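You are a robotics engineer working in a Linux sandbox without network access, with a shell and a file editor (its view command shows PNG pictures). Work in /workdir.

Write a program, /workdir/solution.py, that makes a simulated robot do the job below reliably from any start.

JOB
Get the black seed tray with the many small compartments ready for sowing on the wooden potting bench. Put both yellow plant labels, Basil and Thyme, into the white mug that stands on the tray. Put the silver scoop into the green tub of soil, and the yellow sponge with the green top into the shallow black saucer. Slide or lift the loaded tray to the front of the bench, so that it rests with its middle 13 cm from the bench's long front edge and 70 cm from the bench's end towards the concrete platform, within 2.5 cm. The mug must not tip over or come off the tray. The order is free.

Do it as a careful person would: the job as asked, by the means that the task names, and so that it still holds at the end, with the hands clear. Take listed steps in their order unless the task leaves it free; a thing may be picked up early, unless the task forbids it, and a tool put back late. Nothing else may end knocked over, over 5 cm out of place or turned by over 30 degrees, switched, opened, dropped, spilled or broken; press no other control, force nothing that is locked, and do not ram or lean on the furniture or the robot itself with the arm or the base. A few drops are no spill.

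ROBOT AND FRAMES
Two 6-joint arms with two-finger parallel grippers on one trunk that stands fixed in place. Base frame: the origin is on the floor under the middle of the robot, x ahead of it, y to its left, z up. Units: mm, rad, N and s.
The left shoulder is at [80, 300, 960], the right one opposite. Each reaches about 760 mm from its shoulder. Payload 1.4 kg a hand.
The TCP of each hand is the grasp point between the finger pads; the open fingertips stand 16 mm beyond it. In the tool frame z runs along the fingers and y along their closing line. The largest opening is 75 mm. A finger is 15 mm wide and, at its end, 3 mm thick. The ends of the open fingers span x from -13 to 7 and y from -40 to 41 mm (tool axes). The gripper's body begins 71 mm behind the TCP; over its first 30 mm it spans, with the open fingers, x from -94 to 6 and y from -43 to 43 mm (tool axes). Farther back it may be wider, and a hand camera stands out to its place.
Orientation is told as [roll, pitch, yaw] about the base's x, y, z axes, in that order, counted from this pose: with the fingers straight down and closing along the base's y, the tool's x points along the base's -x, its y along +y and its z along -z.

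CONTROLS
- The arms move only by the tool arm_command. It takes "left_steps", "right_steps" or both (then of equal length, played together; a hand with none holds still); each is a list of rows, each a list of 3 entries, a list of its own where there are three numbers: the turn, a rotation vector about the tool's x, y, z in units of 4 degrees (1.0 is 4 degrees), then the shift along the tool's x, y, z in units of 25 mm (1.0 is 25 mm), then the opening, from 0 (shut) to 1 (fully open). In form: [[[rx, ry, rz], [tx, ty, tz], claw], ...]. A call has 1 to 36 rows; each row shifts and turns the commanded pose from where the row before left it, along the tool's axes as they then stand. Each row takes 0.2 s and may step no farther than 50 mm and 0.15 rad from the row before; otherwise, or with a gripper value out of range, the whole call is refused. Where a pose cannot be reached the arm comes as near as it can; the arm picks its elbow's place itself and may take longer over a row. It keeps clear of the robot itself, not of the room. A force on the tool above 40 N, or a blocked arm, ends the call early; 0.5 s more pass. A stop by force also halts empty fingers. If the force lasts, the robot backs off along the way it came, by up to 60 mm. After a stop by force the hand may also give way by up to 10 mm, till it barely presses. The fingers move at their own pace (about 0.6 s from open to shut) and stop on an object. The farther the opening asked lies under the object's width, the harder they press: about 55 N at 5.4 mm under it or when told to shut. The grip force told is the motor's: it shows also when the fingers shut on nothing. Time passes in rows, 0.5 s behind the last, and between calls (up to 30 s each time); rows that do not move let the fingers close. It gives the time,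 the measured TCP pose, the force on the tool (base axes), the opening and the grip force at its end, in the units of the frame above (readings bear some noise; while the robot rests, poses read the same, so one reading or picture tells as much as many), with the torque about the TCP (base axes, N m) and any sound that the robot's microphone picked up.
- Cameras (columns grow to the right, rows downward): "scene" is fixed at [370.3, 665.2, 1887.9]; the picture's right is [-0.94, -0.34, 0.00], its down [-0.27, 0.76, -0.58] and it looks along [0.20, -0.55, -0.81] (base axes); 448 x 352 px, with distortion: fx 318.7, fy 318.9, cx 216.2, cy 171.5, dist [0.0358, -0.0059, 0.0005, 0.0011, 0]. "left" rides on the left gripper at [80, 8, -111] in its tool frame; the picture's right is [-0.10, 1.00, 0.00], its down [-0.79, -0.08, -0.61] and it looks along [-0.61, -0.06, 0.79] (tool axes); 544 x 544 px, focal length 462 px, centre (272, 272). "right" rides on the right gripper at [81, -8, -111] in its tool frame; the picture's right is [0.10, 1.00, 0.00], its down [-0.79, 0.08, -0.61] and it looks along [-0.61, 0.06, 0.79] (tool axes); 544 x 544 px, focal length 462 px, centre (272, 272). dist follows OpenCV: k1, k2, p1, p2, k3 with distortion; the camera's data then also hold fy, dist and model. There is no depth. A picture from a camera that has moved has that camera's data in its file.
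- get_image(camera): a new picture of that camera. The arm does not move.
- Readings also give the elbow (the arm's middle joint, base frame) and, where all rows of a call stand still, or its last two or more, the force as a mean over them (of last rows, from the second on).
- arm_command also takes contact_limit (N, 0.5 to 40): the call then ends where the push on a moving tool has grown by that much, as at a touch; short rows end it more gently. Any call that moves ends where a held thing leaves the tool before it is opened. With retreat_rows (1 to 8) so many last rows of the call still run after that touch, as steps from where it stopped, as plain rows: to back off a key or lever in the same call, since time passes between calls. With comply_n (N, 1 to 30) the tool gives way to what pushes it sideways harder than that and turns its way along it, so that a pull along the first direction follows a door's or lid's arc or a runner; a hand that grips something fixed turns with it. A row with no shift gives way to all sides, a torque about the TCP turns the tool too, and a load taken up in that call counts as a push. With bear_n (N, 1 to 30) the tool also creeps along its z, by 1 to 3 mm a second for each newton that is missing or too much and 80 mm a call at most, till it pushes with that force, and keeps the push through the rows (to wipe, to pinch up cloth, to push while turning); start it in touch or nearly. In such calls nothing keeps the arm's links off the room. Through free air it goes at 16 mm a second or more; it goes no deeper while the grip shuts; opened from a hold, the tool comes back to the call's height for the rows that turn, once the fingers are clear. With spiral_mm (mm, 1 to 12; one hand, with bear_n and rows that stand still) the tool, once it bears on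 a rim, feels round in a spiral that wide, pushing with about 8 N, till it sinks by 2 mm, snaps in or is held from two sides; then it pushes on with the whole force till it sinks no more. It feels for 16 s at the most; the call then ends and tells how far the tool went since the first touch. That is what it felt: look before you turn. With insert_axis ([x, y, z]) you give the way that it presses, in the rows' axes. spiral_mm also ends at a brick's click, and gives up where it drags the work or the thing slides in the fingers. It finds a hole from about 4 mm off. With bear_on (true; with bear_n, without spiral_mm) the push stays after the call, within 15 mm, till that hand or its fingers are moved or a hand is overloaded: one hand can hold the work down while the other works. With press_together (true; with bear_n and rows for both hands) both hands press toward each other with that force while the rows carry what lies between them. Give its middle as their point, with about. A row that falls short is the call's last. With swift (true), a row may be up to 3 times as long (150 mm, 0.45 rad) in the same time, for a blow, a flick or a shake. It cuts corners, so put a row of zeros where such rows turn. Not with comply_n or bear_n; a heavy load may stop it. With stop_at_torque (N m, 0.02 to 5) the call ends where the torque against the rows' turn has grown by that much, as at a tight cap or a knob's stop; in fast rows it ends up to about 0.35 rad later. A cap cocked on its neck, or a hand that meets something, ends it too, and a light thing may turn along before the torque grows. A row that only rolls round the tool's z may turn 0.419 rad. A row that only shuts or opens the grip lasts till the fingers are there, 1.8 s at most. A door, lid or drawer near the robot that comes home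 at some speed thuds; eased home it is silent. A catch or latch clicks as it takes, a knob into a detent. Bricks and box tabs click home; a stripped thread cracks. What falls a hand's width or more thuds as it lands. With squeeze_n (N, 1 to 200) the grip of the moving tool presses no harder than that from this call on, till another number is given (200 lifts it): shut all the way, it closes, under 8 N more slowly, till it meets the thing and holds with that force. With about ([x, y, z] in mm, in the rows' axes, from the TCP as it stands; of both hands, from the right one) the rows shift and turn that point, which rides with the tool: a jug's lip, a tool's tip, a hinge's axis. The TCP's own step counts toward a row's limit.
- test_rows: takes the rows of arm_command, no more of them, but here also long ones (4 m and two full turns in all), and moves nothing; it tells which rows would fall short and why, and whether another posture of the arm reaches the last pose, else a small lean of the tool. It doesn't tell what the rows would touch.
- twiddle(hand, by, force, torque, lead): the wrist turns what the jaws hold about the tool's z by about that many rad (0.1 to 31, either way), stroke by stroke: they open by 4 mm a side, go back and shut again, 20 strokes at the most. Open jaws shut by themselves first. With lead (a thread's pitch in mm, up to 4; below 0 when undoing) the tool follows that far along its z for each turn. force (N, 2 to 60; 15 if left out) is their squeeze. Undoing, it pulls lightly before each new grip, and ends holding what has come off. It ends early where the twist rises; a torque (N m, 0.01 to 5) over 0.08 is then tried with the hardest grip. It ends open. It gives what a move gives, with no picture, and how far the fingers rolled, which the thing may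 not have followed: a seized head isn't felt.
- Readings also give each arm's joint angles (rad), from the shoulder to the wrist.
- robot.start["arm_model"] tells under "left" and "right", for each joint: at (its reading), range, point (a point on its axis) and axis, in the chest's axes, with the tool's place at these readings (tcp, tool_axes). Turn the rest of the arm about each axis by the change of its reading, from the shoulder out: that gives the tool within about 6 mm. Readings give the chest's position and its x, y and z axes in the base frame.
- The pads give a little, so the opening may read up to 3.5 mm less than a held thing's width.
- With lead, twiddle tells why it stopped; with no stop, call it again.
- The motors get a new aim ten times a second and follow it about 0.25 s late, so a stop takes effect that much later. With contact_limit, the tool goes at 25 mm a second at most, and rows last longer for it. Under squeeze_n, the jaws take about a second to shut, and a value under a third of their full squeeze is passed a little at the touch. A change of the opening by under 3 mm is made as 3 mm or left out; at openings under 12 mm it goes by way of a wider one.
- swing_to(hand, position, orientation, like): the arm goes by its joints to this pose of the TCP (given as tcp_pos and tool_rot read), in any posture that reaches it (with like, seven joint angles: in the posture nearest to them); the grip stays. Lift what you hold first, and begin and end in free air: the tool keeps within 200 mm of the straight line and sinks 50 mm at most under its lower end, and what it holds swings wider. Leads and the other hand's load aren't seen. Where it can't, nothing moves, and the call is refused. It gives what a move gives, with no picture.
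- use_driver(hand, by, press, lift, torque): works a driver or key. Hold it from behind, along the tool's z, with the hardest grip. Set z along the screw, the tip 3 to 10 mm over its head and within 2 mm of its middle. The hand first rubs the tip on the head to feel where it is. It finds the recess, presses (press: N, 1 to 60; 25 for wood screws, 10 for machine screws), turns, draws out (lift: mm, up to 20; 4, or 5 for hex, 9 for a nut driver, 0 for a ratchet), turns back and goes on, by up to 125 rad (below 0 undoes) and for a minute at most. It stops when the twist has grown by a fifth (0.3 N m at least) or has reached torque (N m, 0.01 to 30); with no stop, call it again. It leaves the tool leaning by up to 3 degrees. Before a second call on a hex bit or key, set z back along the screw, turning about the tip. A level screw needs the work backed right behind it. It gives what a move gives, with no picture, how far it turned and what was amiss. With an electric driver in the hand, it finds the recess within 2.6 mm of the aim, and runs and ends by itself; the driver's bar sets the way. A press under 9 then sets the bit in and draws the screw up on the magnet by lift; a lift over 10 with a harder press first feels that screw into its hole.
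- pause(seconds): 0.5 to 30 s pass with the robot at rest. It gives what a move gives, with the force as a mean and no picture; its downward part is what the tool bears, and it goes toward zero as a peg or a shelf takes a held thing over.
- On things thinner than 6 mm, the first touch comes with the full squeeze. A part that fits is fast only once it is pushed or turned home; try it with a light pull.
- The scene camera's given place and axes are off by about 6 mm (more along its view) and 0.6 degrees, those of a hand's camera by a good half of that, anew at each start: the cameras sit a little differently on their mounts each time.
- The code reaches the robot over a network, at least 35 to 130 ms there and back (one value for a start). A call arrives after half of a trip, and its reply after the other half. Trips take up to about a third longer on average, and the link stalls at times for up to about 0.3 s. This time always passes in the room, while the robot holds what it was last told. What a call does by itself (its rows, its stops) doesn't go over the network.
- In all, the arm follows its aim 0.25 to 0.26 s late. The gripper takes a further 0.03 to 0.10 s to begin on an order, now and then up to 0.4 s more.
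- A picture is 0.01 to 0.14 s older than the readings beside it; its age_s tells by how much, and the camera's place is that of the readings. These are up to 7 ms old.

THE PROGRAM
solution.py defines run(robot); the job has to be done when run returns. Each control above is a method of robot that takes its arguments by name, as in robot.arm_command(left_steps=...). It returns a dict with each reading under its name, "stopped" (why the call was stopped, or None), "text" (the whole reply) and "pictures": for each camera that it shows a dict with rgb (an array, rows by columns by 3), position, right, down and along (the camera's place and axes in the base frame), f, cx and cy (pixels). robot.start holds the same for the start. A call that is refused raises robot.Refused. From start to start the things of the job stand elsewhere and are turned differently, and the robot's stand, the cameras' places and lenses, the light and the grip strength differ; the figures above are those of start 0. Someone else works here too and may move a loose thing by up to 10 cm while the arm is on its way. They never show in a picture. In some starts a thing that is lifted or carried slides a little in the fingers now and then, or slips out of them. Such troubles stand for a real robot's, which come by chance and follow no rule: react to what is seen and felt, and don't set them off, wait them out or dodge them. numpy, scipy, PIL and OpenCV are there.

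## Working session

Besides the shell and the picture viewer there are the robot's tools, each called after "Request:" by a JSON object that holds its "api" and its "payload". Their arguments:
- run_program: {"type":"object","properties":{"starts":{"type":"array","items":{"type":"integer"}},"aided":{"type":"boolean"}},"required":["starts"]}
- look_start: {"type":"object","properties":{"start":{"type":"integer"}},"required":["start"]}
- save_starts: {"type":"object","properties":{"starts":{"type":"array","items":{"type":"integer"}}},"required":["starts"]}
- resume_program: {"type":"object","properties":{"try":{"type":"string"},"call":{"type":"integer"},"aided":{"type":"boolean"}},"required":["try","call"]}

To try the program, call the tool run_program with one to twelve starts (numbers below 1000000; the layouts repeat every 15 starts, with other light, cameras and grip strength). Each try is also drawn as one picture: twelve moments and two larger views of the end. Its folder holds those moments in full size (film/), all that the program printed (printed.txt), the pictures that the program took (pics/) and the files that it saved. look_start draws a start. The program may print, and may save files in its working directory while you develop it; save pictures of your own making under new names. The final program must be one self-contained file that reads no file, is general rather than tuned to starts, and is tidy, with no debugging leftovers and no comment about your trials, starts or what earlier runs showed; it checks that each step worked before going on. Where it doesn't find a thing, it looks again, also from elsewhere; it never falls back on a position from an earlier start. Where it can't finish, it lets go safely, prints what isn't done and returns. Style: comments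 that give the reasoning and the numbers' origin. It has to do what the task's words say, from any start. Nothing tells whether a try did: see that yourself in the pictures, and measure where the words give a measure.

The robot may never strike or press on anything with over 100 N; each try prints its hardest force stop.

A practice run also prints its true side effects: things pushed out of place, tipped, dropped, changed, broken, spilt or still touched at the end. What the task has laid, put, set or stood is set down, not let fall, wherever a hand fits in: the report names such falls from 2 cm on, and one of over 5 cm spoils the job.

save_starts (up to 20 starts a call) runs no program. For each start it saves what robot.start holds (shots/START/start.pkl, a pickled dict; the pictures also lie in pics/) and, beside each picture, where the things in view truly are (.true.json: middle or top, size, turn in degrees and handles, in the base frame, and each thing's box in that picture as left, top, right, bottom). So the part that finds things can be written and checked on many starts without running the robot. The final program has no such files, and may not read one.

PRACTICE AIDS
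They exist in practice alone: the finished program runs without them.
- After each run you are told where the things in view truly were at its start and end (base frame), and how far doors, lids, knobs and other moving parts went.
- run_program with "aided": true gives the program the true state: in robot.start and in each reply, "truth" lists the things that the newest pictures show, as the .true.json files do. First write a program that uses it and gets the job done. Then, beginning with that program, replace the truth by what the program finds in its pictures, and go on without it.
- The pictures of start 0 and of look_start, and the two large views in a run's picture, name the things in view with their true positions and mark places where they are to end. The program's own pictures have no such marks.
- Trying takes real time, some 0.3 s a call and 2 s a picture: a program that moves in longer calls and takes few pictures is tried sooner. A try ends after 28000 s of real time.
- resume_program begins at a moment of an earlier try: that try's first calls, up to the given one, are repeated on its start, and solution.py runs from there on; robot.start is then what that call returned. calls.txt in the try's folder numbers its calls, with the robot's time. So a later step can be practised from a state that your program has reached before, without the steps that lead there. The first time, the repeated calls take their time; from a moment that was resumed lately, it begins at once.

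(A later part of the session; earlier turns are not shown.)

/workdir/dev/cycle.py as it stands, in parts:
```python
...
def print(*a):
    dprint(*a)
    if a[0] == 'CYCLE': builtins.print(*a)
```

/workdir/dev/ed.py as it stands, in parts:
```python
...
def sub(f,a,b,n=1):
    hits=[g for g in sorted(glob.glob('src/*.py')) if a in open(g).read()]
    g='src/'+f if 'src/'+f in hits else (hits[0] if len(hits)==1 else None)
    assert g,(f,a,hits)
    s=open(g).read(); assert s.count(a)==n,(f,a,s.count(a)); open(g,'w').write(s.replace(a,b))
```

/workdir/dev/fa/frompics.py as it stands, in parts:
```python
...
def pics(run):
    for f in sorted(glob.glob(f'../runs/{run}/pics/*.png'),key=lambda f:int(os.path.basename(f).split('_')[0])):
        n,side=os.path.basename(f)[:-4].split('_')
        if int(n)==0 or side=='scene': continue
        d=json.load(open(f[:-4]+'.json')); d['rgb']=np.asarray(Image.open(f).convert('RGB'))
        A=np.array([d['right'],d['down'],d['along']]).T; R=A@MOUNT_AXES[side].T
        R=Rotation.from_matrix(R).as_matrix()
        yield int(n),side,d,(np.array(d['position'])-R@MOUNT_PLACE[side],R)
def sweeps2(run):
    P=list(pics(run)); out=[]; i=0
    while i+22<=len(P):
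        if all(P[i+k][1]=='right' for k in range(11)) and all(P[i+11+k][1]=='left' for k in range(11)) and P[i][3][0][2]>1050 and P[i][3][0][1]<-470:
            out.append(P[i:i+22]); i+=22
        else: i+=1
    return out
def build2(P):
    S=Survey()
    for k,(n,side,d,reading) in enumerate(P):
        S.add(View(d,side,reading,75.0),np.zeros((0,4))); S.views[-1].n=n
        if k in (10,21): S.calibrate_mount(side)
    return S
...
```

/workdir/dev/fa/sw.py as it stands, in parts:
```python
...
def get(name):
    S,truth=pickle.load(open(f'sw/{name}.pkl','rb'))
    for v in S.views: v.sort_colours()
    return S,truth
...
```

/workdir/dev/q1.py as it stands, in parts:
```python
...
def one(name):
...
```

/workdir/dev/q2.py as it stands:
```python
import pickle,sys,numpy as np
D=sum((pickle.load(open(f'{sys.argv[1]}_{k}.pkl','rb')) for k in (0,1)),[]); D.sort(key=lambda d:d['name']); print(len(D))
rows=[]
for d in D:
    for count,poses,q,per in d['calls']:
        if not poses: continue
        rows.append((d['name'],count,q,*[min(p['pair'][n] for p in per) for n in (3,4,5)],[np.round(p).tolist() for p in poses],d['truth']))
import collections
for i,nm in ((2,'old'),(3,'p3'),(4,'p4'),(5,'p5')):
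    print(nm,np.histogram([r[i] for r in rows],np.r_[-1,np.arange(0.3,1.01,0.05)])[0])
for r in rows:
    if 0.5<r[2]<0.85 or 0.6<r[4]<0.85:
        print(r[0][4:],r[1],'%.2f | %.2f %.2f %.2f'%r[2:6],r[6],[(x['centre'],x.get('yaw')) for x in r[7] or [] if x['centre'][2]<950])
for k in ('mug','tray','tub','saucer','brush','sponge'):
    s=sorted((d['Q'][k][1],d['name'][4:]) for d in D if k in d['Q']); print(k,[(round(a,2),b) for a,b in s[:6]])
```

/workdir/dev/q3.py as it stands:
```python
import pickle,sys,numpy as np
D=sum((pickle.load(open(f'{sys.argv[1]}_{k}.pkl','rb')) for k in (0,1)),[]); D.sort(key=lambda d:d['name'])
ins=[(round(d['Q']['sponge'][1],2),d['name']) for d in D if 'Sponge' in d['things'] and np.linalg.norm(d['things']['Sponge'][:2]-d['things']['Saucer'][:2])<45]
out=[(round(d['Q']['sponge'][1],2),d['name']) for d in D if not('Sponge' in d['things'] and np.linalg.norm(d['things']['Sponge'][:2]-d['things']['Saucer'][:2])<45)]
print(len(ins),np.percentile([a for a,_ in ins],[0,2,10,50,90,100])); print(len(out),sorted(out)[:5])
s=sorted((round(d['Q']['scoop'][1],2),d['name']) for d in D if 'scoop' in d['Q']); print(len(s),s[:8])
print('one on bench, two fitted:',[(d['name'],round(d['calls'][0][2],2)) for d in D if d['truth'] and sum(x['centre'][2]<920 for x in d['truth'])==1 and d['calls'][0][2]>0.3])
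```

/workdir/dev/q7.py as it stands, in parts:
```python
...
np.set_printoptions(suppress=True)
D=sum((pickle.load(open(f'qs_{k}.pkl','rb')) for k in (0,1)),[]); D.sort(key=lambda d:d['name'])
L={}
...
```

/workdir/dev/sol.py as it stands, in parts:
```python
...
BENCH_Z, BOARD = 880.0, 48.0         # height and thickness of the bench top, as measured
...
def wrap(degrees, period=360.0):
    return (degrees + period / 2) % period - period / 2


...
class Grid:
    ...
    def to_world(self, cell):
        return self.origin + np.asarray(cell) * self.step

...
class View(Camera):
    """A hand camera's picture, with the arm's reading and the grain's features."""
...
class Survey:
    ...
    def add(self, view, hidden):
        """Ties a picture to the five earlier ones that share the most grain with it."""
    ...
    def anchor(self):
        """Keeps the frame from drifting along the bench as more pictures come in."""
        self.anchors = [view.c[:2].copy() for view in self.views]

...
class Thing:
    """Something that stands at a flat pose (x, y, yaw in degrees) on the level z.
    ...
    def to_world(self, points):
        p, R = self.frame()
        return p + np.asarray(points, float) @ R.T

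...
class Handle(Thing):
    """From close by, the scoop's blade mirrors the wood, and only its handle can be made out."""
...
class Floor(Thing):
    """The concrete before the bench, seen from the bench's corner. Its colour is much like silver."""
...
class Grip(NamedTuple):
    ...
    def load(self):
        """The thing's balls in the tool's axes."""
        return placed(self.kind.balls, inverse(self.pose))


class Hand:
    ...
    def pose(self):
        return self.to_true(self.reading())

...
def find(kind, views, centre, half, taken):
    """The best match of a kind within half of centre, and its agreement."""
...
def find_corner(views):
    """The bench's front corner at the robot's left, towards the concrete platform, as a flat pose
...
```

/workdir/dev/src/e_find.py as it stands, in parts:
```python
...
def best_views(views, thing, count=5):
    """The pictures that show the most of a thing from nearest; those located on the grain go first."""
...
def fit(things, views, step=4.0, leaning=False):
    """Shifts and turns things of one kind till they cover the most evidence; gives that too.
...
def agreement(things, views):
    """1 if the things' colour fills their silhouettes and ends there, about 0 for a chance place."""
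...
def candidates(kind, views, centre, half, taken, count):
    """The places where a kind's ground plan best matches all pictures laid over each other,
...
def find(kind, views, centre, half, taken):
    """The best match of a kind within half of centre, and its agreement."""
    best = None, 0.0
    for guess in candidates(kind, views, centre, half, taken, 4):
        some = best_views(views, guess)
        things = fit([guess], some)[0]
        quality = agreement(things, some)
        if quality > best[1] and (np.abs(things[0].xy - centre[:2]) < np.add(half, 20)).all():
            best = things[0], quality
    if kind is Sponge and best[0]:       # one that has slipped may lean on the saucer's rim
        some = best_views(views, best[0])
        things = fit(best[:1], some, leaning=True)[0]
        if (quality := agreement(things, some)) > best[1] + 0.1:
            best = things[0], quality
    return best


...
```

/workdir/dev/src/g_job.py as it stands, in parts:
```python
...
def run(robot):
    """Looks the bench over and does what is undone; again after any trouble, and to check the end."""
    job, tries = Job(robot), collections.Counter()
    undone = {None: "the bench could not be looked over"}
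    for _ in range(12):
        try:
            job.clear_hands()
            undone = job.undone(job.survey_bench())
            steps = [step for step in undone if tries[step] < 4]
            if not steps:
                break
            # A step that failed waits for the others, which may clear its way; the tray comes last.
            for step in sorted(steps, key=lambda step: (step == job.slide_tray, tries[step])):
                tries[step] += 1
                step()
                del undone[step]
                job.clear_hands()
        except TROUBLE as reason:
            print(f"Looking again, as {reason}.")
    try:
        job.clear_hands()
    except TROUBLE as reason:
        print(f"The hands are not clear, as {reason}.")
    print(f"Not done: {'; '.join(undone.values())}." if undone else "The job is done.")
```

```bash
cd /workdir/dev; md5sum ../solution.py; diff -rq src_v8 src; cat frompics.py ls_pics.py; cat dbg.py | head -60
```

```text
56b3c900c366203214387e1068cdf4d3  ../solution.py
Files src_v8/c_things.py and src/c_things.py differ
Files src_v8/e_find.py and src/e_find.py differ
Files src_v8/g_job.py and src/g_job.py differ
# sweeps rebuilt from the pics folder of an unaided run
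from sw import *
import json
from PIL import Image
def pics(run):
    for f in sorted(glob.glob(f'../runs/{run}/pics/*.png'),key=lambda f:int(os.path.basename(f).split('_')[0])):
        n,side=os.path.basename(f)[:-4].split('_')
        if int(n)==0 or side=='scene': continue
        d=json.load(open(f[:-4]+'.json')); d['rgb']=np.asarray(Image.open(f).convert('RGB'))
        A=np.array([d['right'],d['down'],d['along']]).T; R=A@MOUNT_AXES[side].T
        R=Rotation.from_matrix(R).as_matrix()
        yield int(n),side,d,(np.array(d['position'])-R@MOUNT_PLACE[side],R)
def sweeps2(run):
    P=list(pics(run)); out=[]; i=0
    while i+22<=len(P):
        if all(P[i+k][1]=='right' for k in range(11)) and all(P[i+11+k][1]=='left' for k in range(11)) and P[i][3][0][2]>1050 and P[i][3][0][1]<-470:
            out.append(P[i:i+22]); i+=22
        else: i+=1
    return out
def build2(P):
    S=Survey()
    for k,(n,side,d,reading) in enumerate(P):
        S.add(View(d,side,reading,75.0),np.zeros((0,4))); S.views[-1].n=n
        if k in (10,21): S.calibrate_mount(side)
    return S
def cache2(run):
    os.makedirs('sw2',exist_ok=True)
    for n,P in enumerate(sweeps2(run)):
        f=f'sw2/{run}_{n}.pkl'
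        if os.path.exists(f): continue
        S=build2(P)
        for v in S.views: v.likeness=None; v.descriptors=None
        S.pairs=[]
        pickle.dump((S,{}),open(f,'wb'))
def get2(name):
    S,truth=pickle.load(open(f'sw2/{name}.pkl','rb'))
    for v in S.views: v.sort_colours()
    return S
if __name__=='__main__':
    for r in sys.argv[1:]: cache2(r)
from frompics import *
run=sys.argv[1]; ins={x[0] for P in sweeps2(run) for x in P}; last=None
for n,side,d,r in pics(run):
    if n in ins:
        if last!='s': print('  -- sweep from',n)
        last='s'
    else: print(n,side[0],r[0].round().astype(int).tolist(),end='; '); last=None
import pickle, os, time, builtins
DBG = open('debug.txt', 'w', buffering=1)
def dprint(*a): builtins.print(*a, file=DBG)
np.set_printoptions(suppress=True, linewidth=200, precision=1)
def pack(r):
    if not r.get('pictures'): return r
    return {**r, 'pictures': {k: {**v, 'rgb': np.asarray(v['rgb'])} for k, v in r['pictures'].items()}}
class Spy:
    def __init__(s, robot):
        s.r = robot; s.start = robot.start; s.Refused = robot.Refused; s.truth = {}; s.f = open('log.pkl', 'wb')
        s.note('start', {}, robot.start)
    def note(s, name, kw, r):
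        pickle.dump((name, kw, r), s.f); s.f.flush()
        if r.get('truth'):
            t = r['truth']; t = t['things'] if isinstance(t, dict) else t
            d = {}
            for x in t: d.setdefault(x['name'], []).append(x)
            s.truth.update(d)
    def __getattr__(s, name):
        f = getattr(s.r, name)
        def call(**kw):
            r = f(**kw); s.note(name, kw, r); return r
        return call
def state(h, tag=''):
    r = h.reply; p, R = h.pose(); s = h.side
    dprint(tag, 't', r['time_s'], 'true', p, 'read-aim', h.reading()[0] - h.aim[0], np.degrees(rot_vector(h.reading()[1] @ h.aim[1].T)), 'roll %.1f' % np.degrees(np.arcsin(R[2, 1])), 'F', r[s + '_contact_force'], 'open', r[s + '_opening'], r[s + '_grip_force'], r['stopped'], [v for k, v in r.items() if 'reach' in k or 'sound' in k])
def labels(spy): return [(x['centre'], x['yaw'], x['tilt'], x['foot_top_z']) for x in spy.truth['plant label']]
def note(*a): dprint(*[round(x,2) if isinstance(x,float) else x for x in a])
def check(job, tag, hand, vessel):
    spy = job.left.robot
    if not spy.truth: return
    vn, tn = {Mug: ('enamel mug', 'plant label'), Saucer: ('black pot saucer', 'sponge'), Tub: ('green soil tub', 'soil scoop')}[vessel]
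    m = at(spy.truth[vn][0]['centre'], 880) - [16 * (vessel is Mug), 0, 0]
    dprint(' ', tag, 'truth', [(np.array(x['centre']) - m, x.get('tilt'), x.get('foot_top_z')) for x in spy.truth[tn]], 'believed', None if hand.held is None else hand.held.frame(hand.pose())[0] - at(job.things[vessel].xy, 880))
main = run
def run(robot): main(Spy(robot))
SEEN = open('seen.pkl', 'wb')
_seen_again, _look, _survey_bench = Job.seen_again, Hand.look, Job.survey_bench
def _look2(self, *a):
    v = _look(self, *a); self.last_view = v; return v
def _seen2(self, hand, kind, *a):
    old = self.things[kind]; under = [l.pose for l in self.under]; r = _seen_again(self, hand, kind, *a); v = hand.last_view
    pickle.dump(dict(kind=kind.__name__, pose=old.pose, z=old.z, axes=old.axes, under=under, c=v.c, R=v.R, f=v.f, centre=v.centre, rgb=v.rgb, free=v.free, ok=r is not None), SEEN); SEEN.flush(); return r
def _survey2(self):
    v = _survey_bench(self); spy = self.left.robot
    dprint('survey at', self.left.reply['time_s'], 'in_mug', self.in_mug, labels(spy) if spy.truth else ''); return v
Hand.look, Job.seen_again, Job.survey_bench = _look2, _seen2, _survey2

def print(*a): builtins.print(*a); dprint(*a)
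```

```bash
cd /workdir/dev; python3 - <<'E'
from ed import sub
sub('e_find.py','''    """The best match of a kind within half of centre, and its agreement."""
    best = None, 0.0
    for guess in candidates(kind, views, centre, half, taken, 4):
        some = best_views(views, guess)
        things = fit([guess], some)[0]
        quality = agreement(things, some)
''','''    """The best match of a kind within half of centre, and its agreement. The scoop's blade may mirror
    the wood all over; so more places are tried for it, and its handle counts as much as the whole."""
    best = None, 0.0
    for guess in candidates(kind, views, centre, half, taken, 12 if kind is Scoop else 4):
        some = best_views(views, guess)
        things = fit([guess], some)[0]
        quality = agreement(things, some)
        if kind is Scoop:
            quality = (quality + agreement([Handle(things[0].pose)], some)) / 2
''')
sub('g_job.py','for _ in range(12):\n        try:','for _ in range(24):\n        try:')
sub('g_job.py','tries[step] < 4]','tries[step] < 8]')
E
python3 build.py; python3 ls_pics.py 047_start125; echo; grep -l "^scoop" ../runs/*/debug.txt | wc -l; cat ../runs/047_start125/printed.txt; sed -n 1,354p src/b_survey.py | sed -n 150,354p
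```

```text
  -- sweep from 8
69 r [591, -230, 966]; 77 r [603, -194, 907]; 82 r [603, -194, 958]; 86 r [629, -345, 960]; 87 r [629, -346, 960]; 98 r [603, -335, 975]; 107 r [509, -147, 959]; 117 r [509, -124, 903]; 128 r [331, -215, 1094]; 131 r [427, -164, 1110]; 134 r [416, -190, 1105]; 139 r [483, -140, 961]; 149 r [481, -121, 902]; 154 r [477, -125, 941]; 158 r [560, 59, 1142]; 159 l [459, 174, 1190]; 169 l [459, 174, 1191]; 174 r [448, -164, 962]; 179 r [458, -162, 897]; 183 r [454, -164, 939]; 187 r [541, 67, 1156]; 188 l [459, 175, 1190]; 200 l [459, 175, 1190];   -- sweep from 207
262 l [462, 387, 950]; 268 l [284, 384, 1090]; 270 l [338, 353, 1089]; 272 l [362, 342, 1095]; 278 l [469, 431, 950]; 284 l [491, 464, 902]; 291 r [524, 110, 1184]; 302 r [524, 111, 1184]; 309 l [506, 204, 971]; 315 l [543, 206, 924]; 325 l [471, 41, 1077]; 328 l [470, 50, 1075]; 331 l [521, 0, 1068];   -- sweep from 336

73
Looking again, as the scoop was not found.
The job is done.
    def find_grain(self, front):
        """SIFT features of the wood, taken from above so that they match across viewpoints.
        Wood that shows before x = front may be the bench's apron or shelf, and is left out."""
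        self.pixels, self.descriptors = np.zeros((0, 2)), None
        wood = (self.likeness["wood"] > 127).astype(np.float32)
        wood = cv2.erode(cv2.morphologyEx(wood, cv2.MORPH_CLOSE, disc(3)) * self.free, disc(4))
        row, column = np.nonzero(wood[::8, ::8])
        ground = self.on_level(np.c_[column, row] * 8, BENCH_Z)
        ground = ground[self.resolves(ground) & (ground[:, 0] > front)]
        if len(ground) < 60:
            return
        low, high = ground.min(0)[:2] - 10, ground.max(0)[:2] + 10
        grid = Grid((low + high) / 2, (high - low) / 2, 0.7)
        points = grid.points(BENCH_Z)
        mask = (self.sample(wood, points) > 0.99) & self.resolves(points) & (points[..., 0] > front)
        mask = mask.astype(np.float32)
        grey = self.sample(np.log(self.rgb[..., 1:].mean(2, dtype=np.float32) + 10), points)

        def smooth(image, sigma):
            return blur(image * mask, sigma) / (blur(mask, sigma) + 1e-6)

        # The grain is what varies over 1 to 6 mm; it is brought to one contrast in light and shade.
        detail = (smooth(grey, 1) - smooth(grey, 8)) * mask
        detail /= np.sqrt(smooth(detail ** 2, 16) + 1e-5)
        image = np.clip(128 + 40 * detail, 0, 255).astype(np.uint8)
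        sift = cv2.SIFT_create(3000, contrastThreshold=0.02)
        found = sift.detect(image, cv2.erode(mask, disc(3)).astype(np.uint8))
        keys = list({key.pt: key for key in found}.values())
        for key in keys:
            key.angle = 0.0          # all pictures are turned alike, so the features need not be
        if keys:
            keys, self.descriptors = sift.compute(image, keys)
            xy = grid.to_world([key.pt for key in keys])
            self.pixels = self.project(np.c_[xy, np.full(len(xy), BENCH_Z)])

    def resolves(self, points):
        """Whether the grain shows there: a pixel is at most 2.2 mm long on the bench."""
        squared = ((points - self.c) ** 2).sum(-1)
        return squared < 2.2 * self.f * max(self.c[2] - BENCH_Z, 1)


class Survey:
    """Finds the true poses of all hand pictures together, and with them each arm's errors.

    Two pictures of the same grain must agree on the bench's plane, and each pose must agree with
    its reading plus a smooth error, which is linear in the terms of error_terms()."""

    # Expected sizes: joint offsets, turns of the hand alone (rad), shifts (mm), sag with reach.
    TERM_SIZE = np.r_[[0.012] * 6, [0.02, 0.06, 0.06, 0.06], [0.01] * 3, [5.0] * 9, [0.01] * 3]
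    POSE_NOISE = np.r_[[1.2] * 3, [0.004] * 3]       # play in the joints, mm and rad
    PIXEL_NOISE = 1.0

    def __init__(self):
        self.views, self.pairs = [], []
        self.mount = dict(MOUNT_PLACE)
        self.front = 500.0               # grain counts from this x on, till the bench's edge is known
        self.anchors = []
        self.error = {side: np.zeros(len(self.TERM_SIZE)) for side in SWIVEL}

    @staticmethod
    def error_terms(side, p, R):
        """Columns: shift and turn of the tool for a unit of each source of error."""
        points, axes, _ = skeleton(side, joints(side, p, R)[0])
        twist = np.hstack([np.cross(axes, p - points), axes]).T
        link = np.array([axes[4], axes[3], np.cross(axes[4], axes[3])]).T
        turns = np.hstack([axes[[0, 3, 4, 5]].T, R])
        shifts = np.hstack([np.eye(3), link, R])
        load = np.linalg.norm((points[-1] + p)[:2] / 2 - points[1:4, :2], axis=1) / 400
        return np.hstack([twist, np.vstack([0 * turns, turns]), np.vstack([shifts, 0 * shifts]),
                          twist[:, 1:4] * load])

    def to_true(self, side, p, R):
        e = self.error_terms(side, p, R) @ self.error[side]
        return p + e[:3], rot(e[3:]) @ R

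    def to_reading(self, side, p, R):
        guess = p, R
        for _ in range(3):
            e = self.error_terms(side, *guess) @ self.error[side]
            guess = p - e[:3], rot(-e[3:]) @ R
        return guess

    def tool_of(self, view):
        R = view.R @ MOUNT_AXES[view.side].T
        return view.c - R @ self.mount[view.side], R

    def add(self, view, hidden):
        """Ties a picture to the five earlier ones that share the most grain with it."""
        p, R = self.to_true(view.side, *view.reading)
        view.c, view.R = p + R @ self.mount[view.side], R @ MOUNT_AXES[view.side]
        view.hide(hidden)
        view.terms = self.error_terms(view.side, *view.reading)
        view.sort_colours()
        view.find_grain(self.front)
        if len(view.pixels) >= 30:
            ground = view.on_level(view.pixels, BENCH_Z)
            shared = [(other.sample(other.free, ground[None])[0] * other.resolves(ground)).sum()
                      if len(other.pixels) >= 30 else 0 for other in self.views]
            for index in np.argsort(shared)[::-1][:5]:
                if shared[index] > 30:
                    self.match(view, ground, index)
        self.views.append(view)
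        self.solve()
        while self.pairs:            # a pair that no poses can reconcile was matched wrongly
            misfit = [np.median(np.abs(self.transfer(self.views[i], self.views[j], *points)[1]))
                      for i, j, *points in self.pairs]
            if max(misfit) < 0.55:       # of the noise; wrong pairs come to about 0.7
                break
            del self.pairs[int(np.argmax(misfit))]
            self.solve()

    def match(self, view, ground, index):
        """Pairs two pictures if 18 features agree on one plane, far more than do by chance."""
        other = self.views[index]
        theirs = other.on_level(other.pixels, BENCH_Z)
        near = cdist(ground, theirs) < 70                       # 6 degrees twice over, at 300 mm
        found = cv2.BFMatcher().knnMatch(view.descriptors, other.descriptors, 2, near.astype(np.uint8))
        pairs = np.array([(best[0].queryIdx, best[0].trainIdx) for best in found
                          if len(best) == 2 and best[0].distance < 0.8 * best[1].distance], int)
        if len(pairs) < 18:
            return
        inliers = cv2.findHomography(ground[pairs[:, 0], :2], theirs[pairs[:, 1], :2], cv2.RANSAC, 1.2)[1]
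        pairs = pairs[inliers[:, 0] > 0]
        if len(pairs) >= 18:
            pairs = pairs[np.linspace(0, len(pairs) - 1, min(len(pairs), 80)).astype(int)]
            self.pairs.append((len(self.views), index, view.rays(view.pixels[pairs[:, 0]]),
                               other.pixels[pairs[:, 1]]))
            view.located = other.located = True

    def solve(self):
        """Gauss-Newton over six numbers for each picture and the errors of both arms."""
        count, terms = 6 * len(self.views), len(self.TERM_SIZE)
        slots = {side: count + terms * k + np.arange(terms) for k, side in enumerate(SWIVEL)}
        for _ in range(12):
            H, g = np.zeros((count + 2 * terms,) * 2), np.zeros(count + 2 * terms)

            def fold_in(columns, J, residual):
                H[np.ix_(columns, columns)] += J.T @ J
                g[columns] += J.T @ residual

            for side in SWIVEL:
                fold_in(slots[side], np.diag(1 / self.TERM_SIZE), self.error[side] / self.TERM_SIZE)
            for k, view in enumerate(self.views):
                p, R = self.tool_of(view)
                residual = np.r_[p - view.reading[0], rot_vector(R @ view.reading[1].T)]
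                residual = (residual - view.terms @ self.error[view.side]) / self.POSE_NOISE
                J = np.hstack([np.eye(6), -view.terms])
                J[:3, 3:6] = -skew(p - view.c)
                trust = (1 + (residual ** 2).mean() / 4) ** -0.5     # a hand that presses is bent
                fold_in(np.r_[6 * k:6 * k + 6, slots[view.side]],
                        trust * J / self.POSE_NOISE[:, None], trust * residual)
            for k, place in enumerate(self.anchors):
                fold_in(np.r_[6 * k:6 * k + 2], np.eye(2), self.views[k].c[:2] - place)
            for i, j, rays, pixels in self.pairs:
                fold_in(np.r_[6 * i:6 * i + 6, 6 * j:6 * j + 6],
                        *self.transfer(self.views[i], self.views[j], rays, pixels))
            step = -np.linalg.solve(H, g)
            for view, change in zip(self.views, step[:count].reshape(-1, 6)):
                view.c, view.R = view.c + change[:3], rot(change[3:]) @ view.R
            for side in SWIVEL:
                self.error[side] = self.error[side] + step[slots[side]]
            if np.abs(step[:count]).max() < 0.05:
                break

    def transfer(self, a, b, rays, pixels):
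        """Jacobian and residual of grain points carried from picture a over the bench into b."""
        d = rays @ a.R.T
        lever = d * ((BENCH_Z - a.c[2]) / d[:, 2:])
        seen = a.c + lever - b.c
        local = seen @ b.R
        xy = local[:, :2] / local[:, 2:]
        residual = xy * b.f + b.centre - pixels
        to_pixel = np.concatenate([np.broadcast_to(np.eye(2), (len(d), 2, 2)), -xy[:, :, None]], 2)
        to_pixel = to_pixel @ b.R.T * (b.f / local[:, 2])[:, None, None]
        on_plane = to_pixel @ (np.eye(3) - (d / d[:, 2:])[:, :, None] * UP)
        J = np.concatenate([on_plane, -on_plane @ skew(lever), -to_pixel, to_pixel @ skew(seen)], 2)
        # A far pixel of a spreads over several near ones of b; stray matches are weighed down.
        noise = self.PIXEL_NOISE * np.maximum(1, np.linalg.norm(lever, axis=1) / local[:, 2])
        weight = 1 / np.sqrt(noise ** 2 + (residual ** 2).sum(1))
        return (J * weight[:, None, None]).reshape(-1, 12), (residual * weight[:, None]).ravel()

    def anchor(self):
        """Keeps the frame from drifting along the bench as more pictures come in."""
        self.anchors = [view.c[:2].copy() for view in self.views]

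    def calibrate_mount(self, side):
        """The camera sits some mm off its given place; the open fingertips show by how much."""
        views = [view for view in self.views if view.side == side and view.opening > 74]
        # The dark fingers are the one thing that stays dark in all pictures.
        brightest = np.max([view.rgb[..., 0] for view in views], 0).astype(np.float32)
        rays = []
        for sign in (-1, 1):
            local = (TIP * [1, sign, 1] - MOUNT_PLACE[side]) @ MOUNT_AXES[side]
            u, v = (local[:2] / local[2] * views[0].f + views[0].centre).astype(int)
            window = brightest[v - 35:v + 45, u - 35:u + 35]
            finger = window < (np.median(window[:10]) + np.percentile(window[-15:], 15)) / 2
            _, labels, stats, _ = cv2.connectedComponentsWithStats(finger.astype(np.uint8))
            row, column = np.nonzero(labels == 1 + np.argmax(stats[1:, cv2.CC_STAT_AREA]))
            pixel = [u - 35 + column[row < row.min() + 6].mean(), v - 35 + row.min()]
            rays.append(MOUNT_AXES[side] @ views[0].rays(pixel))
        depths = np.linalg.lstsq(np.c_[-rays[0], rays[1]], [0, 2 * TIP[1], 0], rcond=None)[0]
        place = TIP * [1, 0, 1] - (depths[0] * rays[0] + depths[1] * rays[1]) / 2
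        if np.linalg.norm(place - MOUNT_PLACE[side]) < 14:      # four times the usual error
            self.mount[side] = place
            self.solve()
```

```bash
cd /workdir/dev; cat sw.py; cat > q8.py <<'E'
# close searches for the scoop in earlier runs: old quality against new
from frompics import *
import importlib.util
def triples(run):
    P=list(pics(run)); SW=sweeps2(run); ins={x[0] for S in SW for x in S}
    for k in range(len(P)-2):
        T=P[k:k+3]
        if any(x[0] in ins for x in T) or len({x[1] for x in T})>1 or min(x[3][0][2] for x in T)<1000: continue
        if T[2][0]-T[0][0]>12: continue
        before=[S for S in SW if S[-1][0]<T[0][0]]
        if before: yield len(before)-1,before[-1],T
def aimed(x):
    d=x[2]; c=np.array(d['position']); r=np.array(d['along'])*0.957-0.29*np.array(d['down'])
    return (c+r*(BENCH_Z-c[2])/r[2])[:2]
runs=sorted(os.path.basename(r) for r in glob.glob('../runs/0[1-4]*_start*'))[int(sys.argv[1])::2]
Q={d['name']:d for k in (0,1) for d in pickle.load(open(f'qs_{k}.pkl','rb'))}
for run in runs:
    try: TT=list(triples(run))
    except Exception as e: continue
    for n,SW,T in TT:
        d=Q.get(f'{run}_{n}')
        if d is None or d['filled']>0.04: continue
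        ref=max([r for r in d['rows'] if r[2]],key=lambda r:r[3]+r[4])[1]
        spot=np.mean([aimed(x) for x in T],0)
        if np.linalg.norm(spot-ref[:2])>110 or np.ptp([aimed(x) for x in T],axis=0).max()>200: continue
        S=build2(SW); S.anchor(); corner,_=find_corner(S.views); S.front=corner[0]+25
        centre,half=Thing(corner).to_world([190,-620,0]),(185,580)
        taken=[find(k,S.views,centre,half,[])[0] for k in (Tray,Tub)]+[Floor(corner)]
        V=[]
        for m,side,dd,reading in T:
            v=View(dd,side,reading,75.0); S.add(v,np.zeros((0,4))); V.append(v)
        rows=[]
        for g in candidates(Scoop,V,spot,140,taken,12):
            some=best_views(V,g); t=fit([g],some)[0]
            rows.append((t[0].pose.round().tolist(),round(agreement(t,some),2),round(agreement([Handle(t[0].pose)],some),2)))
        old=max(rows[:4],key=lambda r:r[1]); new=max(rows,key=lambda r:r[1]+r[2])
        other=max([r for r in rows if np.linalg.norm(np.subtract(r[0],new[0])[:2])>25 or abs(wrap(r[0][2]-new[0][2]))>15],key=lambda r:r[1]+r[2],default=None)
        print(run,T[0][0],'ref',ref.round().tolist(),'old',old,'new',new,'next',other,flush=True)
E
(timeout 560 python3 q8.py 0 > o1.txt 2>&1 & timeout 560 python3 q8.py 1 > o2.txt 2>&1; wait); cat o1.txt o2.txt
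```

```text
# sweeps of a run, rebuilt offline and cached (light: no likeness)
from replay import *
import sol,glob,os
sol.note=lambda *a:None
def sweeps(run):
    """index ranges of complete sweeps in a log"""
    P=list(pictures(glob.glob(f'../runs/{run}*/log.pkl')[0])); out=[]; i=0
    while i+22<=len(P):
        if all(P[i+k][0]=='right' for k in range(11)) and all(P[i+11+k][0]=='left' for k in range(11)) and P[i][2]['right_tcp_pos'][2]>1050 and P[i][2]['right_tcp_pos'][1]<-470:
            out.append(P[i:i+22]); i+=22
        else: i+=1
    return out
def build(P):
    S=Survey()
    for k,(side,pic,r,_) in enumerate(P):
        S.add(View(pic,side,rd(r,side),r[side+'_opening']),np.zeros((0,4)))
        if k in (10,21): S.calibrate_mount(side)
    return S
def cache(run,which=None):
    os.makedirs('sw',exist_ok=True)
    for n,P in enumerate(sweeps(run)):
        f=f'sw/{run}_{n}.pkl'
        if os.path.exists(f) or (which and n not in which): continue
        S=build(P); truth={}
        for x in P:
            t=x[3]; t=t['things'] if isinstance(t,dict) else (t or []); d={}
            for y in t: d.setdefault(y['name'],[]).append(y)
            for k,v in d.items():
                if len(v)>=len(truth.get(k,[])): truth[k]=v
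        for v in S.views: v.likeness=None; v.descriptors=None
        S.pairs=[]
        pickle.dump((S,truth),open(f,'wb'))
def get(name):
    S,truth=pickle.load(open(f'sw/{name}.pkl','rb'))
    for v in S.views: v.sort_colours()
    return S,truth
def overlay(v,things,col=(255,0,0)):
    im=v.rgb.copy()
    for th in things:
        m=silhouette(v,[th]); cs,_=cv2.findContours(m,cv2.RETR_LIST,cv2.CHAIN_APPROX_NONE); cv2.drawContours(im,cs,-1,col,1)
    return im
if __name__=='__main__':
    for r in sys.argv[1:]: cache(r)
016_start37 180 ref [478.0, 243.0, 91.0] old ([538.0, 283.0, 83.0], 0.49, 0.51) new ([538.0, 283.0, 83.0], 0.49, 0.51) next ([522.0, 215.0, -108.0], 0.43, -0.02)
024_start74 237 ref [485.0, 348.0, 90.0] old ([483.0, 346.0, 81.0], 0.59, 0.54) new ([483.0, 346.0, 81.0], 0.59, 0.54) next ([474.0, 281.0, -101.0], 0.49, -0.07)
026_start83 206 ref [494.0, 396.0, 92.0] old ([495.0, 393.0, 86.0], 0.37, 0.44) new ([495.0, 393.0, 86.0], 0.37, 0.44) next ([471.0, 417.0, 113.0], 0.12, 0.28)
026_start83 234 ref [494.0, 396.0, 92.0] old ([494.0, 394.0, 86.0], 0.37, 0.45) new ([494.0, 394.0, 86.0], 0.37, 0.45) next ([470.0, 426.0, 113.0], 0.16, 0.2)
026_start83 250 ref [494.0, 396.0, 92.0] old ([495.0, 399.0, 84.0], 0.38, 0.49) new ([495.0, 399.0, 84.0], 0.38, 0.49) next ([473.0, 399.0, 107.0], 0.28, 0.18)
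026_start83 278 ref [494.0, 396.0, 92.0] old ([494.0, 395.0, 84.0], 0.37, 0.42) new ([494.0, 395.0, 84.0], 0.37, 0.42) next ([490.0, 357.0, -102.0], 0.29, 0.15)
026_start83 429 ref [494.0, 397.0, 82.0] old ([494.0, 397.0, 78.0], 0.38, 0.51) new ([494.0, 397.0, 78.0], 0.38, 0.51) next ([478.0, 328.0, -108.0], 0.31, 0.01)
030_start94 199 ref [479.0, 439.0, 85.0] old ([504.0, 423.0, 83.0], 0.53, 0.57) new ([504.0, 423.0, 83.0], 0.53, 0.57) next ([489.0, 365.0, -108.0], 0.41, 0.08)
015_start44 283 ref [483.0, 346.0, 92.0] old ([496.0, 277.0, 94.0], 0.33, 0.45) new ([496.0, 277.0, 94.0], 0.33, 0.45) next ([518.0, 208.0, -78.0], 0.2, 0.07)
024_start77 180 ref [486.0, 411.0, 94.0] old ([501.0, 344.0, 94.0], 0.53, 0.62) new ([501.0, 344.0, 94.0], 0.53, 0.62) next ([501.0, 284.0, -94.0], 0.41, -0.12)
026_start82 242 ref [479.0, 244.0, 90.0] old ([477.0, 245.0, 83.0], 0.59, 0.62) new ([477.0, 245.0, 83.0], 0.59, 0.62) next ([467.0, 182.0, -101.0], 0.46, -0.19)
040_start102 198 ref [486.0, 394.0, 91.0] old ([483.0, 394.0, 84.0], 0.54, 0.58) new ([483.0, 394.0, 84.0], 0.54, 0.58) next ([471.0, 331.0, -104.0], 0.43, -0.04)
040_start106 248 ref [532.0, 390.0, 93.0] old ([539.0, 388.0, 100.0], 0.21, 0.37) new ([539.0, 388.0, 100.0], 0.21, 0.37) next ([540.0, 396.0, -98.0], 0.13, 0.21)
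047_start125 268 ref [499.0, 379.0, 90.0] old ([509.0, 385.0, 96.0], 0.26, 0.47) new ([509.0, 385.0, 96.0], 0.26, 0.47) next ([511.0, 332.0, -96.0], 0.2, 0.11)
```

```bash
cd /workdir/dev; (python3 q1.py 0 qb > o1.txt 2>&1 & python3 q1.py 1 qb > o2.txt 2>&1; wait); cat o1.txt o2.txt
```

```text
Still running in the background as job /tmp/bash_jobs.1000/be2d8f61ef99 (pid 25509).
```

```bash
cd /workdir/dev; cat /tmp/bash_jobs.1000/be2d8f61ef99/stdout; cat > q9.py <<'E'
import pickle,sys,numpy as np,itertools
from sol import wrap
np.set_printoptions(suppress=True)
L=lambda p:{d['name']:d for k in (0,1) for d in pickle.load(open(f'{p}_{k}.pkl','rb'))}
A,B=L(sys.argv[1]),L(sys.argv[2]); print(len(A),len(B))
per=dict(Tray=180,Mug=0,Tub=0,Saucer=0,Brush=180,Sponge=180,Scoop=360)
for n in sorted(A):
    if n not in B: print('missing',n); continue
    a,b=A[n],B[n]
    for k,p in per.items():
        x,y=a['things'].get(k),b['things'].get(k)
        if (x is None)!=(y is None): print(n,k,x,y,a['Q'].get(k.lower()),b['Q'].get(k.lower())); continue
        if x is None: continue
        if np.linalg.norm(x[:2]-y[:2])>(10 if k=='Scoop' else 3) or (p and abs(wrap(x[2]-y[2],p))>3): print(n,k,x.round(),y.round(),round(a['Q'][k.lower()][1],2),round(b['Q'][k.lower()][1],2))
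    def lab(d):
        for c,poses,q,_ in d['calls']:
            if q>0.75: return poses,q
        return [],max([c[2] for c in d['calls']],default=0)
    (pa,qa),(pb,qb)=lab(a),lab(b)
    same=len(pa)==len(pb) and any(all(np.linalg.norm(u[:2]-v[:2])<3 and abs(wrap(u[2]-v[2]))<4 for u,v in zip(pa,P)) for P in itertools.permutations(pb))
    if not same: print(n,'labels',[p.round().tolist() for p in pa],round(qa,2),[p.round().tolist() for p in pb],round(qb,2))
E
python3 q9.py qa qb; python3 q2.py qb | tail -7; python3 q3.py qb
```

```text
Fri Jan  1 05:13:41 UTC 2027
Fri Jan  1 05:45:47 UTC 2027
300 306
014_start33_0 Tub [667. 404.   0.] [664. 397.   0.] 0.97 0.79
015_start35_1 labels [[597.0, -142.0, 30.0], [601.0, -194.0, -68.0]] 0.97 [[597.0, -142.0, 30.0], [608.0, -193.0, -58.0]] 0.97
015_start38_1 Brush [ 542. -550.   91.] [ 542. -546.   91.] 0.71 0.74
015_start41_0 Tub [669. 431.   0.] [669. 428.   0.] 0.92 0.78
015_start42_1 Brush [ 531. -556.   90.] [ 531. -552.   91.] 0.71 0.73
015_start44_3 Brush [ 528. -609.   90.] [ 529. -606.   89.] 0.65 0.66
017_start31_2 labels [[560.0, -166.0, 90.0]] 0.97 [[560.0, -166.0, 90.0], [840.0, 83.0, 133.0]] 0.98
017_start31_3 labels [] 0.0 [[863.0, 45.0, 171.0]] 0.87
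017_start32_3 labels [[450.0, -61.0, -11.0], [518.0, -75.0, 168.0]] 0.77 [[502.0, -42.0, -134.0], [450.0, -61.0, -11.0]] 0.81
017_start32_4 labels [[517.0, -75.0, 169.0], [449.0, -61.0, -11.0]] 0.76 [[505.0, -45.0, -139.0], [449.0, -61.0, -11.0]] 0.84
017_start33_0 Tub [667. 404.   0.] [663. 396.   0.] 0.97 0.79
017_start33_1 Tub [668. 404.   0.] [664. 395.   0.] 0.98 0.83
017_start33_2 Tub [670. 408.   0.] [665. 397.   0.] 0.99 0.82
017_start33_4 Tub [672. 408.   0.] [666. 397.   0.] 0.98 0.83
017_start33_5 Tub [669. 404.   0.] [664. 395.   0.] 1.0 0.82
017_start34_1 labels [[510.0, -164.0, 92.0], [603.0, -54.0, 7.0]] 0.83 [[510.0, -164.0, 92.0], [604.0, -58.0, 0.0]] 0.86
017_start34_4 labels [[724.0, -125.0, 114.0], [635.0, -84.0, 74.0]] 0.78 [[724.0, -125.0, 114.0]] 0.96
017_start34_5 Tub [647. 424.   0.] [642. 420.   0.] 0.97 0.83
021_start57_0 Brush [ 531. -556.   90.] [ 531. -559.   88.] 0.71 0.68
023_start71_0 Tub [668. 431.   0.] [668. 428.   0.] 0.95 0.79
026_start82_0 Brush [ 542. -659.   91.] [ 543. -662.   91.] 0.66 0.68
029_start90_0 Tub [678. 436.   0.] [678. 433.   0.] 0.94 0.78
029_start90_0 Scoop [754. 140.  26.] [491. 395.  91.] 0.18 0.43
030_start95_2 Brush None [ 495.38911884 -612.15669875  126.        ] (array([ 460.13911884, -567.65669875,  133.        ]), 0.34956566261281136) (array([ 495.38911884, -612.15669875,  126.        ]), 0.5012695868335912)
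040_start104_1 Brush [ 529. -609.   89.] [ 528. -604.   90.] 0.68 0.7
040_start105_0 Tub [680. 436.   0.] [679. 432.   0.] 0.96 0.8
040_start106_1 Scoop [536. 357. -96.] [532. 390.  93.] 0.27 0.3
043_start16_2 Tub [700. 420.   0.] [695. 413.   0.] 0.97 0.87
043_start18_0 Brush [ 529. -562.   88.] [ 528. -565.   88.] 0.69 0.69
043_start18_3 Tub [671. 404.   0.] [665. 396.   0.] 0.84 0.83
043_start23_0 Mug None [631.39609182  39.0917813    0.        ] (array([701.89609182,  17.7167813 ,   0.        ]), 0.022359591664075452) (array([631.39609182,  39.0917813 ,   0.        ]), 0.2170516152702466)
043_start23_0 labels [] 0.73 [[525.0, -225.0, 90.0], [514.0, -166.0, 90.0]] 0.91
start125_0 1 0.78 | 0.78 0.78 0.78 [[500.0, -200.0, 97.0]] []
mug [(0.18, 'start83_0'), (0.19, 'start31_2'), (0.21, 'start83_2'), (0.22, 'start23_0'), (0.23, 'start31_1'), (0.23, 'start31_1')]
tray [(0.55, 'start106_2'), (0.57, 'start83_5'), (0.58, 'start37_0'), (0.59, 'start106_0'), (0.59, 'start92_0'), (0.6, 'start106_1')]
tub [(0.58, 'start92_1'), (0.58, 'start107_1'), (0.6, 'start40_2'), (0.61, 'start106_5'), (0.61, 'start123_2'), (0.62, 'start93_1')]
saucer [(0.56, 'start76_3'), (0.56, 'start76_5'), (0.56, 'start31_2'), (0.57, 'start76_4'), (0.57, 'start16_1'), (0.57, 'start76_2')]
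brush [(0.5, 'start95_2'), (0.64, 'start67_0'), (0.65, 'start21_2'), (0.65, 'start36_2'), (0.66, 'start44_3'), (0.66, 'start81_1')]
sponge [(0.43, 'start57_2'), (0.44, 'start71_1'), (0.45, 'start51_1'), (0.46, 'start95_2'), (0.46, 'start78_1'), (0.46, 'start79_5')]
183 [0.43  0.46  0.492 0.57  0.61  0.73 ]
123 [(0.69, '017_start34_4'), (0.7, '015_start35_6'), (0.72, '017_start34_3'), (0.74, '015_start35_4'), (0.79, '017_start34_1')]
196 [(0.3, '040_start106_1'), (0.32, '040_start106_0'), (0.33, '023_start67_0'), (0.33, '047_start123_0'), (0.34, '026_start81_0'), (0.35, '047_start125_0'), (0.35, '047_start125_1'), (0.36, '015_start44_1')]
one on bench, two fitted: [('015_start35_1', 0.97), ('017_start31_2', 0.98), ('017_start32_3', 0.81), ('017_start32_4', 0.84)]
```

```bash
cd /workdir/dev; mkdir -p v8env; cat src_v8/*.py > v8env/sol.py; cat replay.py | head -20; cat > q10.py <<'E'
import sys
if sys.argv[1]=='8': sys.path.insert(0,'v8env')
import sol
from q1 import *
np.set_printoptions(suppress=True)
print(sol.__file__)
for n in sys.argv[2:]:
    d=one(n)
    print(n,'tub',d['Q']['tub'][0].round(),round(d['Q']['tub'][1],2),'labels',[(c,[p.round().tolist() for p in P],round(q,2)) for c,P,q,_ in d['calls']],[(x['centre'],x['yaw'],x.get('tilt')) for x in d['truth'] or []],flush=True)
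E
N="014_start33_0 017_start33_2 015_start41_0 015_start35_1 017_start31_2 017_start31_3 017_start32_3 017_start32_4 017_start34_1 017_start34_4 047_start125_0"
(python3 q10.py 8 $N > o1.txt 2>&1 & python3 q10.py 9 $N > o2.txt 2>&1; wait); cat o1.txt o2.txt
```

```text
from sol import *
import pickle,time,sys
from mont import mont
np.set_printoptions(suppress=True,linewidth=200,precision=1)
def rd(r,side): return (np.array(r[side+'_tcp_pos']),Rotation.from_euler('xyz',r[side+'_tool_rot']).as_matrix()@FINGERS_DOWN)
def load(path):
    out=[]; f=open(path,'rb')
    while True:
        try: x=pickle.load(f)
        except Exception: break
        if isinstance(x,list): return x
        out.append(x)
    return out
def pictures(path):
    l=load(path); last=l[0][2]
    for n,kw,r in l[1:]:
        if 'left_tcp_pos' in r: last=r
        if n=='get_image': yield kw['camera'],r['pictures'][kw['camera']],last,r.get('truth')
/workdir/dev/v8env/sol.py
014_start33_0 tub [667. 404.   0.] 0.97 labels [(2, [[487.0, -260.0, 83.0], [507.0, -171.0, 90.0]], 0.98), (1, [[488.0, -260.0, 83.0]], 0.94)] [([510.0, -170.0, 882.0], 0.0, 1), ([491.0, -259.0, 881.0], -7.0, 0)]
017_start33_2 tub [670. 408.   0.] 0.99 labels [(2, [[534.0, -47.0, 23.0], [641.0, -91.0, 98.0]], 0.96), (1, [[534.0, -47.0, 23.0]], 0.95)] [([642.0, -89.0, 881.0], -172.0, 180), ([535.0, -47.0, 881.0], -66.0, 0)]
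015_start41_0 tub [669. 431.   0.] 0.92 labels [(2, [[516.0, -201.0, 96.0], [508.0, -169.0, 92.0]], 0.98), (1, [[512.0, -176.0, 96.0]], 0.61)] [([510.0, -170.0, 884.0], 0.0, 3), ([519.0, -202.0, 881.0], 6.0, 0)]
015_start35_1 tub [665. 414.   0.] 0.82 labels [(2, [[597.0, -142.0, 30.0], [601.0, -194.0, -68.0]], 0.97), (1, [[597.0, -142.0, 30.0]], 0.97)] [([567.0, 53.0, 976.0], -23.0, 52), ([599.0, -132.0, 881.0], -59.0, 0)]
017_start31_2 tub [696. 414.   0.] 0.87 labels [(2, [[560.0, -166.0, 90.0], [717.0, -430.0, 0.0]], 0.0), (1, [[560.0, -166.0, 90.0]], 0.98)] [([560.0, -170.0, 881.0], 0.0, 0), ([744.0, 7.0, 933.0], -29.0, 86)]
017_start31_3 tub [697. 414.   0.] 0.89 labels [(2, [[727.0, -422.0, 168.0], [863.0, 45.0, 171.0]], 0.0), (1, [[727.0, -422.0, 168.0]], 0.0)] [([864.0, 39.0, 881.0], -100.0, 180), ([744.0, 7.0, 933.0], -28.0, 88)]
017_start32_3 tub [679. 424.   0.] 0.81 labels [(2, [[450.0, -61.0, -11.0], [518.0, -75.0, 168.0]], 0.8), (1, [[450.0, -61.0, -11.0]], 0.96)] [([447.0, -63.0, 881.0], -101.0, 0), ([622.0, 41.0, 975.0], 51.0, 129)]
017_start32_4 tub [678. 423.   0.] 0.81 labels [(2, [[517.0, -75.0, 169.0], [449.0, -61.0, -11.0]], 0.84), (1, [[449.0, -61.0, -11.0]], 0.97)] [([447.0, -63.0, 881.0], -101.0, 0), ([622.0, 41.0, 975.0], 51.0, 129)]
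017_start34_1 tub [643. 420.   0.] 0.85 labels [(2, [[510.0, -164.0, 92.0], [603.0, -54.0, 7.0]], 0.87), (1, [[510.0, -164.0, 92.0]], 0.98)] [([510.0, -170.0, 881.0], 1.0, 0), ([592.0, -66.0, 894.0], 85.0, 143)]
017_start34_4 tub [644. 420.   0.] 0.85 labels [(2, [[724.0, -125.0, 114.0], [635.0, -84.0, 74.0]], 0.83), (1, [[724.0, -125.0, 114.0]], 0.96)] [([722.0, -133.0, 881.0], 23.0, 0), ([592.0, -66.0, 894.0], 86.0, 144)]
047_start125_0 tub [664. 415.   0.] 0.81 labels [(2, [[500.0, -200.0, 97.0], [508.0, -177.0, 89.0]], 0.98), (1, [[500.0, -200.0, 97.0]], 0.78)] []
/workdir/dev/sol.py
014_start33_0 tub [664. 397.   0.] 0.79 labels [(2, [[487.0, -260.0, 83.0], [507.0, -171.0, 90.0]], 0.98), (1, [[488.0, -260.0, 83.0]], 0.94)] [([510.0, -170.0, 882.0], 0.0, 1), ([491.0, -259.0, 881.0], -7.0, 0)]
017_start33_2 tub [665. 397.   0.] 0.82 labels [(2, [[534.0, -47.0, 23.0], [641.0, -91.0, 98.0]], 0.96), (1, [[534.0, -47.0, 23.0]], 0.95)] [([642.0, -89.0, 881.0], -172.0, 180), ([535.0, -47.0, 881.0], -66.0, 0)]
015_start41_0 tub [669. 428.   0.] 0.78 labels [(2, [[516.0, -201.0, 96.0], [508.0, -169.0, 92.0]], 0.98), (1, [[512.0, -176.0, 96.0]], 0.61)] [([510.0, -170.0, 884.0], 0.0, 3), ([519.0, -202.0, 881.0], 6.0, 0)]
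015_start35_1 tub [665. 415.   0.] 0.81 labels [(2, [[597.0, -142.0, 30.0], [608.0, -193.0, -58.0]], 0.97), (1, [[597.0, -142.0, 30.0]], 0.97)] [([567.0, 53.0, 976.0], -23.0, 52), ([599.0, -132.0, 881.0], -59.0, 0)]
017_start31_2 tub [696. 414.   0.] 0.87 labels [(2, [[560.0, -166.0, 90.0], [840.0, 83.0, 133.0]], 0.98), (1, [[560.0, -166.0, 90.0]], 0.98)] [([560.0, -170.0, 881.0], 0.0, 0), ([744.0, 7.0, 933.0], -29.0, 86)]
017_start31_3 tub [697. 414.   0.] 0.84 labels [(2, [[863.0, 45.0, 171.0], [723.0, -432.0, 152.0]], 0.0), (1, [[863.0, 45.0, 171.0]], 0.87)] [([864.0, 39.0, 881.0], -100.0, 180), ([744.0, 7.0, 933.0], -28.0, 88)]
017_start32_3 tub [679. 424.   0.] 0.81 labels [(2, [[502.0, -42.0, -134.0], [450.0, -61.0, -11.0]], 0.81), (1, [[518.0, -74.0, 169.0]], 0.73)] [([447.0, -63.0, 881.0], -101.0, 0), ([622.0, 41.0, 975.0], 51.0, 129)]
017_start32_4 tub [678. 423.   0.] 0.81 labels [(2, [[505.0, -45.0, -139.0], [449.0, -61.0, -11.0]], 0.84), (1, [[517.0, -74.0, 169.0]], 0.75)] [([447.0, -63.0, 881.0], -101.0, 0), ([622.0, 41.0, 975.0], 51.0, 129)]
017_start34_1 tub [643. 420.   0.] 0.78 labels [(2, [[510.0, -164.0, 92.0], [604.0, -58.0, 0.0]], 0.86), (1, [[510.0, -164.0, 92.0]], 0.98)] [([510.0, -170.0, 881.0], 1.0, 0), ([592.0, -66.0, 894.0], 85.0, 143)]
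017_start34_4 tub [644. 420.   0.] 0.79 labels [(2, [[604.0, -57.0, 1.0], [724.0, -125.0, 114.0]], 0.71), (1, [[724.0, -125.0, 114.0]], 0.96)] [([722.0, -133.0, 881.0], 23.0, 0), ([592.0, -66.0, 894.0], 86.0, 144)]
047_start125_0 tub [665. 415.   0.] 0.79 labels [(2, [[500.0, -200.0, 97.0], [508.0, -177.0, 89.0]], 0.98), (1, [[500.0, -200.0, 97.0]], 0.78)] []
```

```bash
cd /workdir/dev; cat > q11.py <<'E'
import pickle,glob,os,numpy as np
from sol import *
np.set_printoptions(suppress=True,precision=1)
L=lambda p:{d['name']:d for k in (0,1) for d in pickle.load(open(f'{p}_{k}.pkl','rb'))}
A,B=L('qa'),L('qb'); E={'a':[],'b':[]}
for f in sorted(glob.glob('sw/*.pkl')):
    n=os.path.basename(f)[:-4]; T=pickle.load(open(f,'rb'))[1]
    if 'green soil tub' not in T or n not in A: continue
    t=np.array(T['green soil tub'][0]['centre'][:2])
    a,b=A[n]['things']['Tub'][:2]-t,B[n]['things']['Tub'][:2]-t
    E['a'].append(a);E['b'].append(b)
    if np.linalg.norm(a-b)>3: print(n,a,b)
for k in E: print(k,len(E[k]),np.mean(E[k],0),np.std(E[k],0))
for X in (A,B): print(np.percentile([d['Q']['tub'][1] for d in X.values()],[5,25,50,75,95]).round(2).tolist())
E
python3 q11.py; diff <(sed -n '/^def candidates/,/^def find(/p' src_v8/e_find.py) <(sed -n '/^def candidates/,/^def find(/p' src/e_find.py)
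```

```text
014_start33_0 [0.5 5.2] [-3.3 -2. ]
015_start41_0 [-9.   8.1] [-9.5  4.8]
017_start33_0 [0.5 5.2] [-3.5 -3.3]
017_start33_1 [1.5 4.7] [-2.5 -3.5]
017_start33_2 [3.2 8.5] [-2.  -2.2]
017_start33_4 [5.  9.5] [-1.5 -2. ]
017_start33_5 [2.5 5.5] [-2.5 -4.3]
017_start34_5 [-3.3 14.3] [-8.   9.6]
043_start16_2 [-0.5 10.3] [-5.5  2.8]
043_start18_3 [3.7 5.5] [-1.8 -3.3]
a 179 [-2.6  0.4] [6.1 6.9]
b 179 [-2.8  0.1] [6.1 6.7]
[0.65, 0.73, 0.79, 0.82, 0.89]
[0.64, 0.72, 0.78, 0.8, 0.84]
13d12
<     fused -= fused.min()
14a14,16
>     vacant = np.all([thing.outside(level, flat=True) > 0 for thing in taken], 0)
>     fused = np.maximum(fused - np.percentile(fused, 10), 0) * vacant         # bare wood is 0
>     vacant = vacant & (np.abs(level[..., :2] - centre[:2]) < half).all(2)
16,18c18
<     found, vacant = [], (np.abs(level[..., :2] - centre[:2]) < half).all(2)
<     for thing in taken:
<         vacant &= thing.outside(level, flat=True) > 0
---
>     found = []
26c26
<         for row, column in np.argwhere((match == cv2.dilate(match, disc(4))) & (match > 0.6 * match.max())):
---
>         for row, column in np.argwhere((match == cv2.dilate(match, disc(4))) & (match > 0.3 * match.max())):
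```

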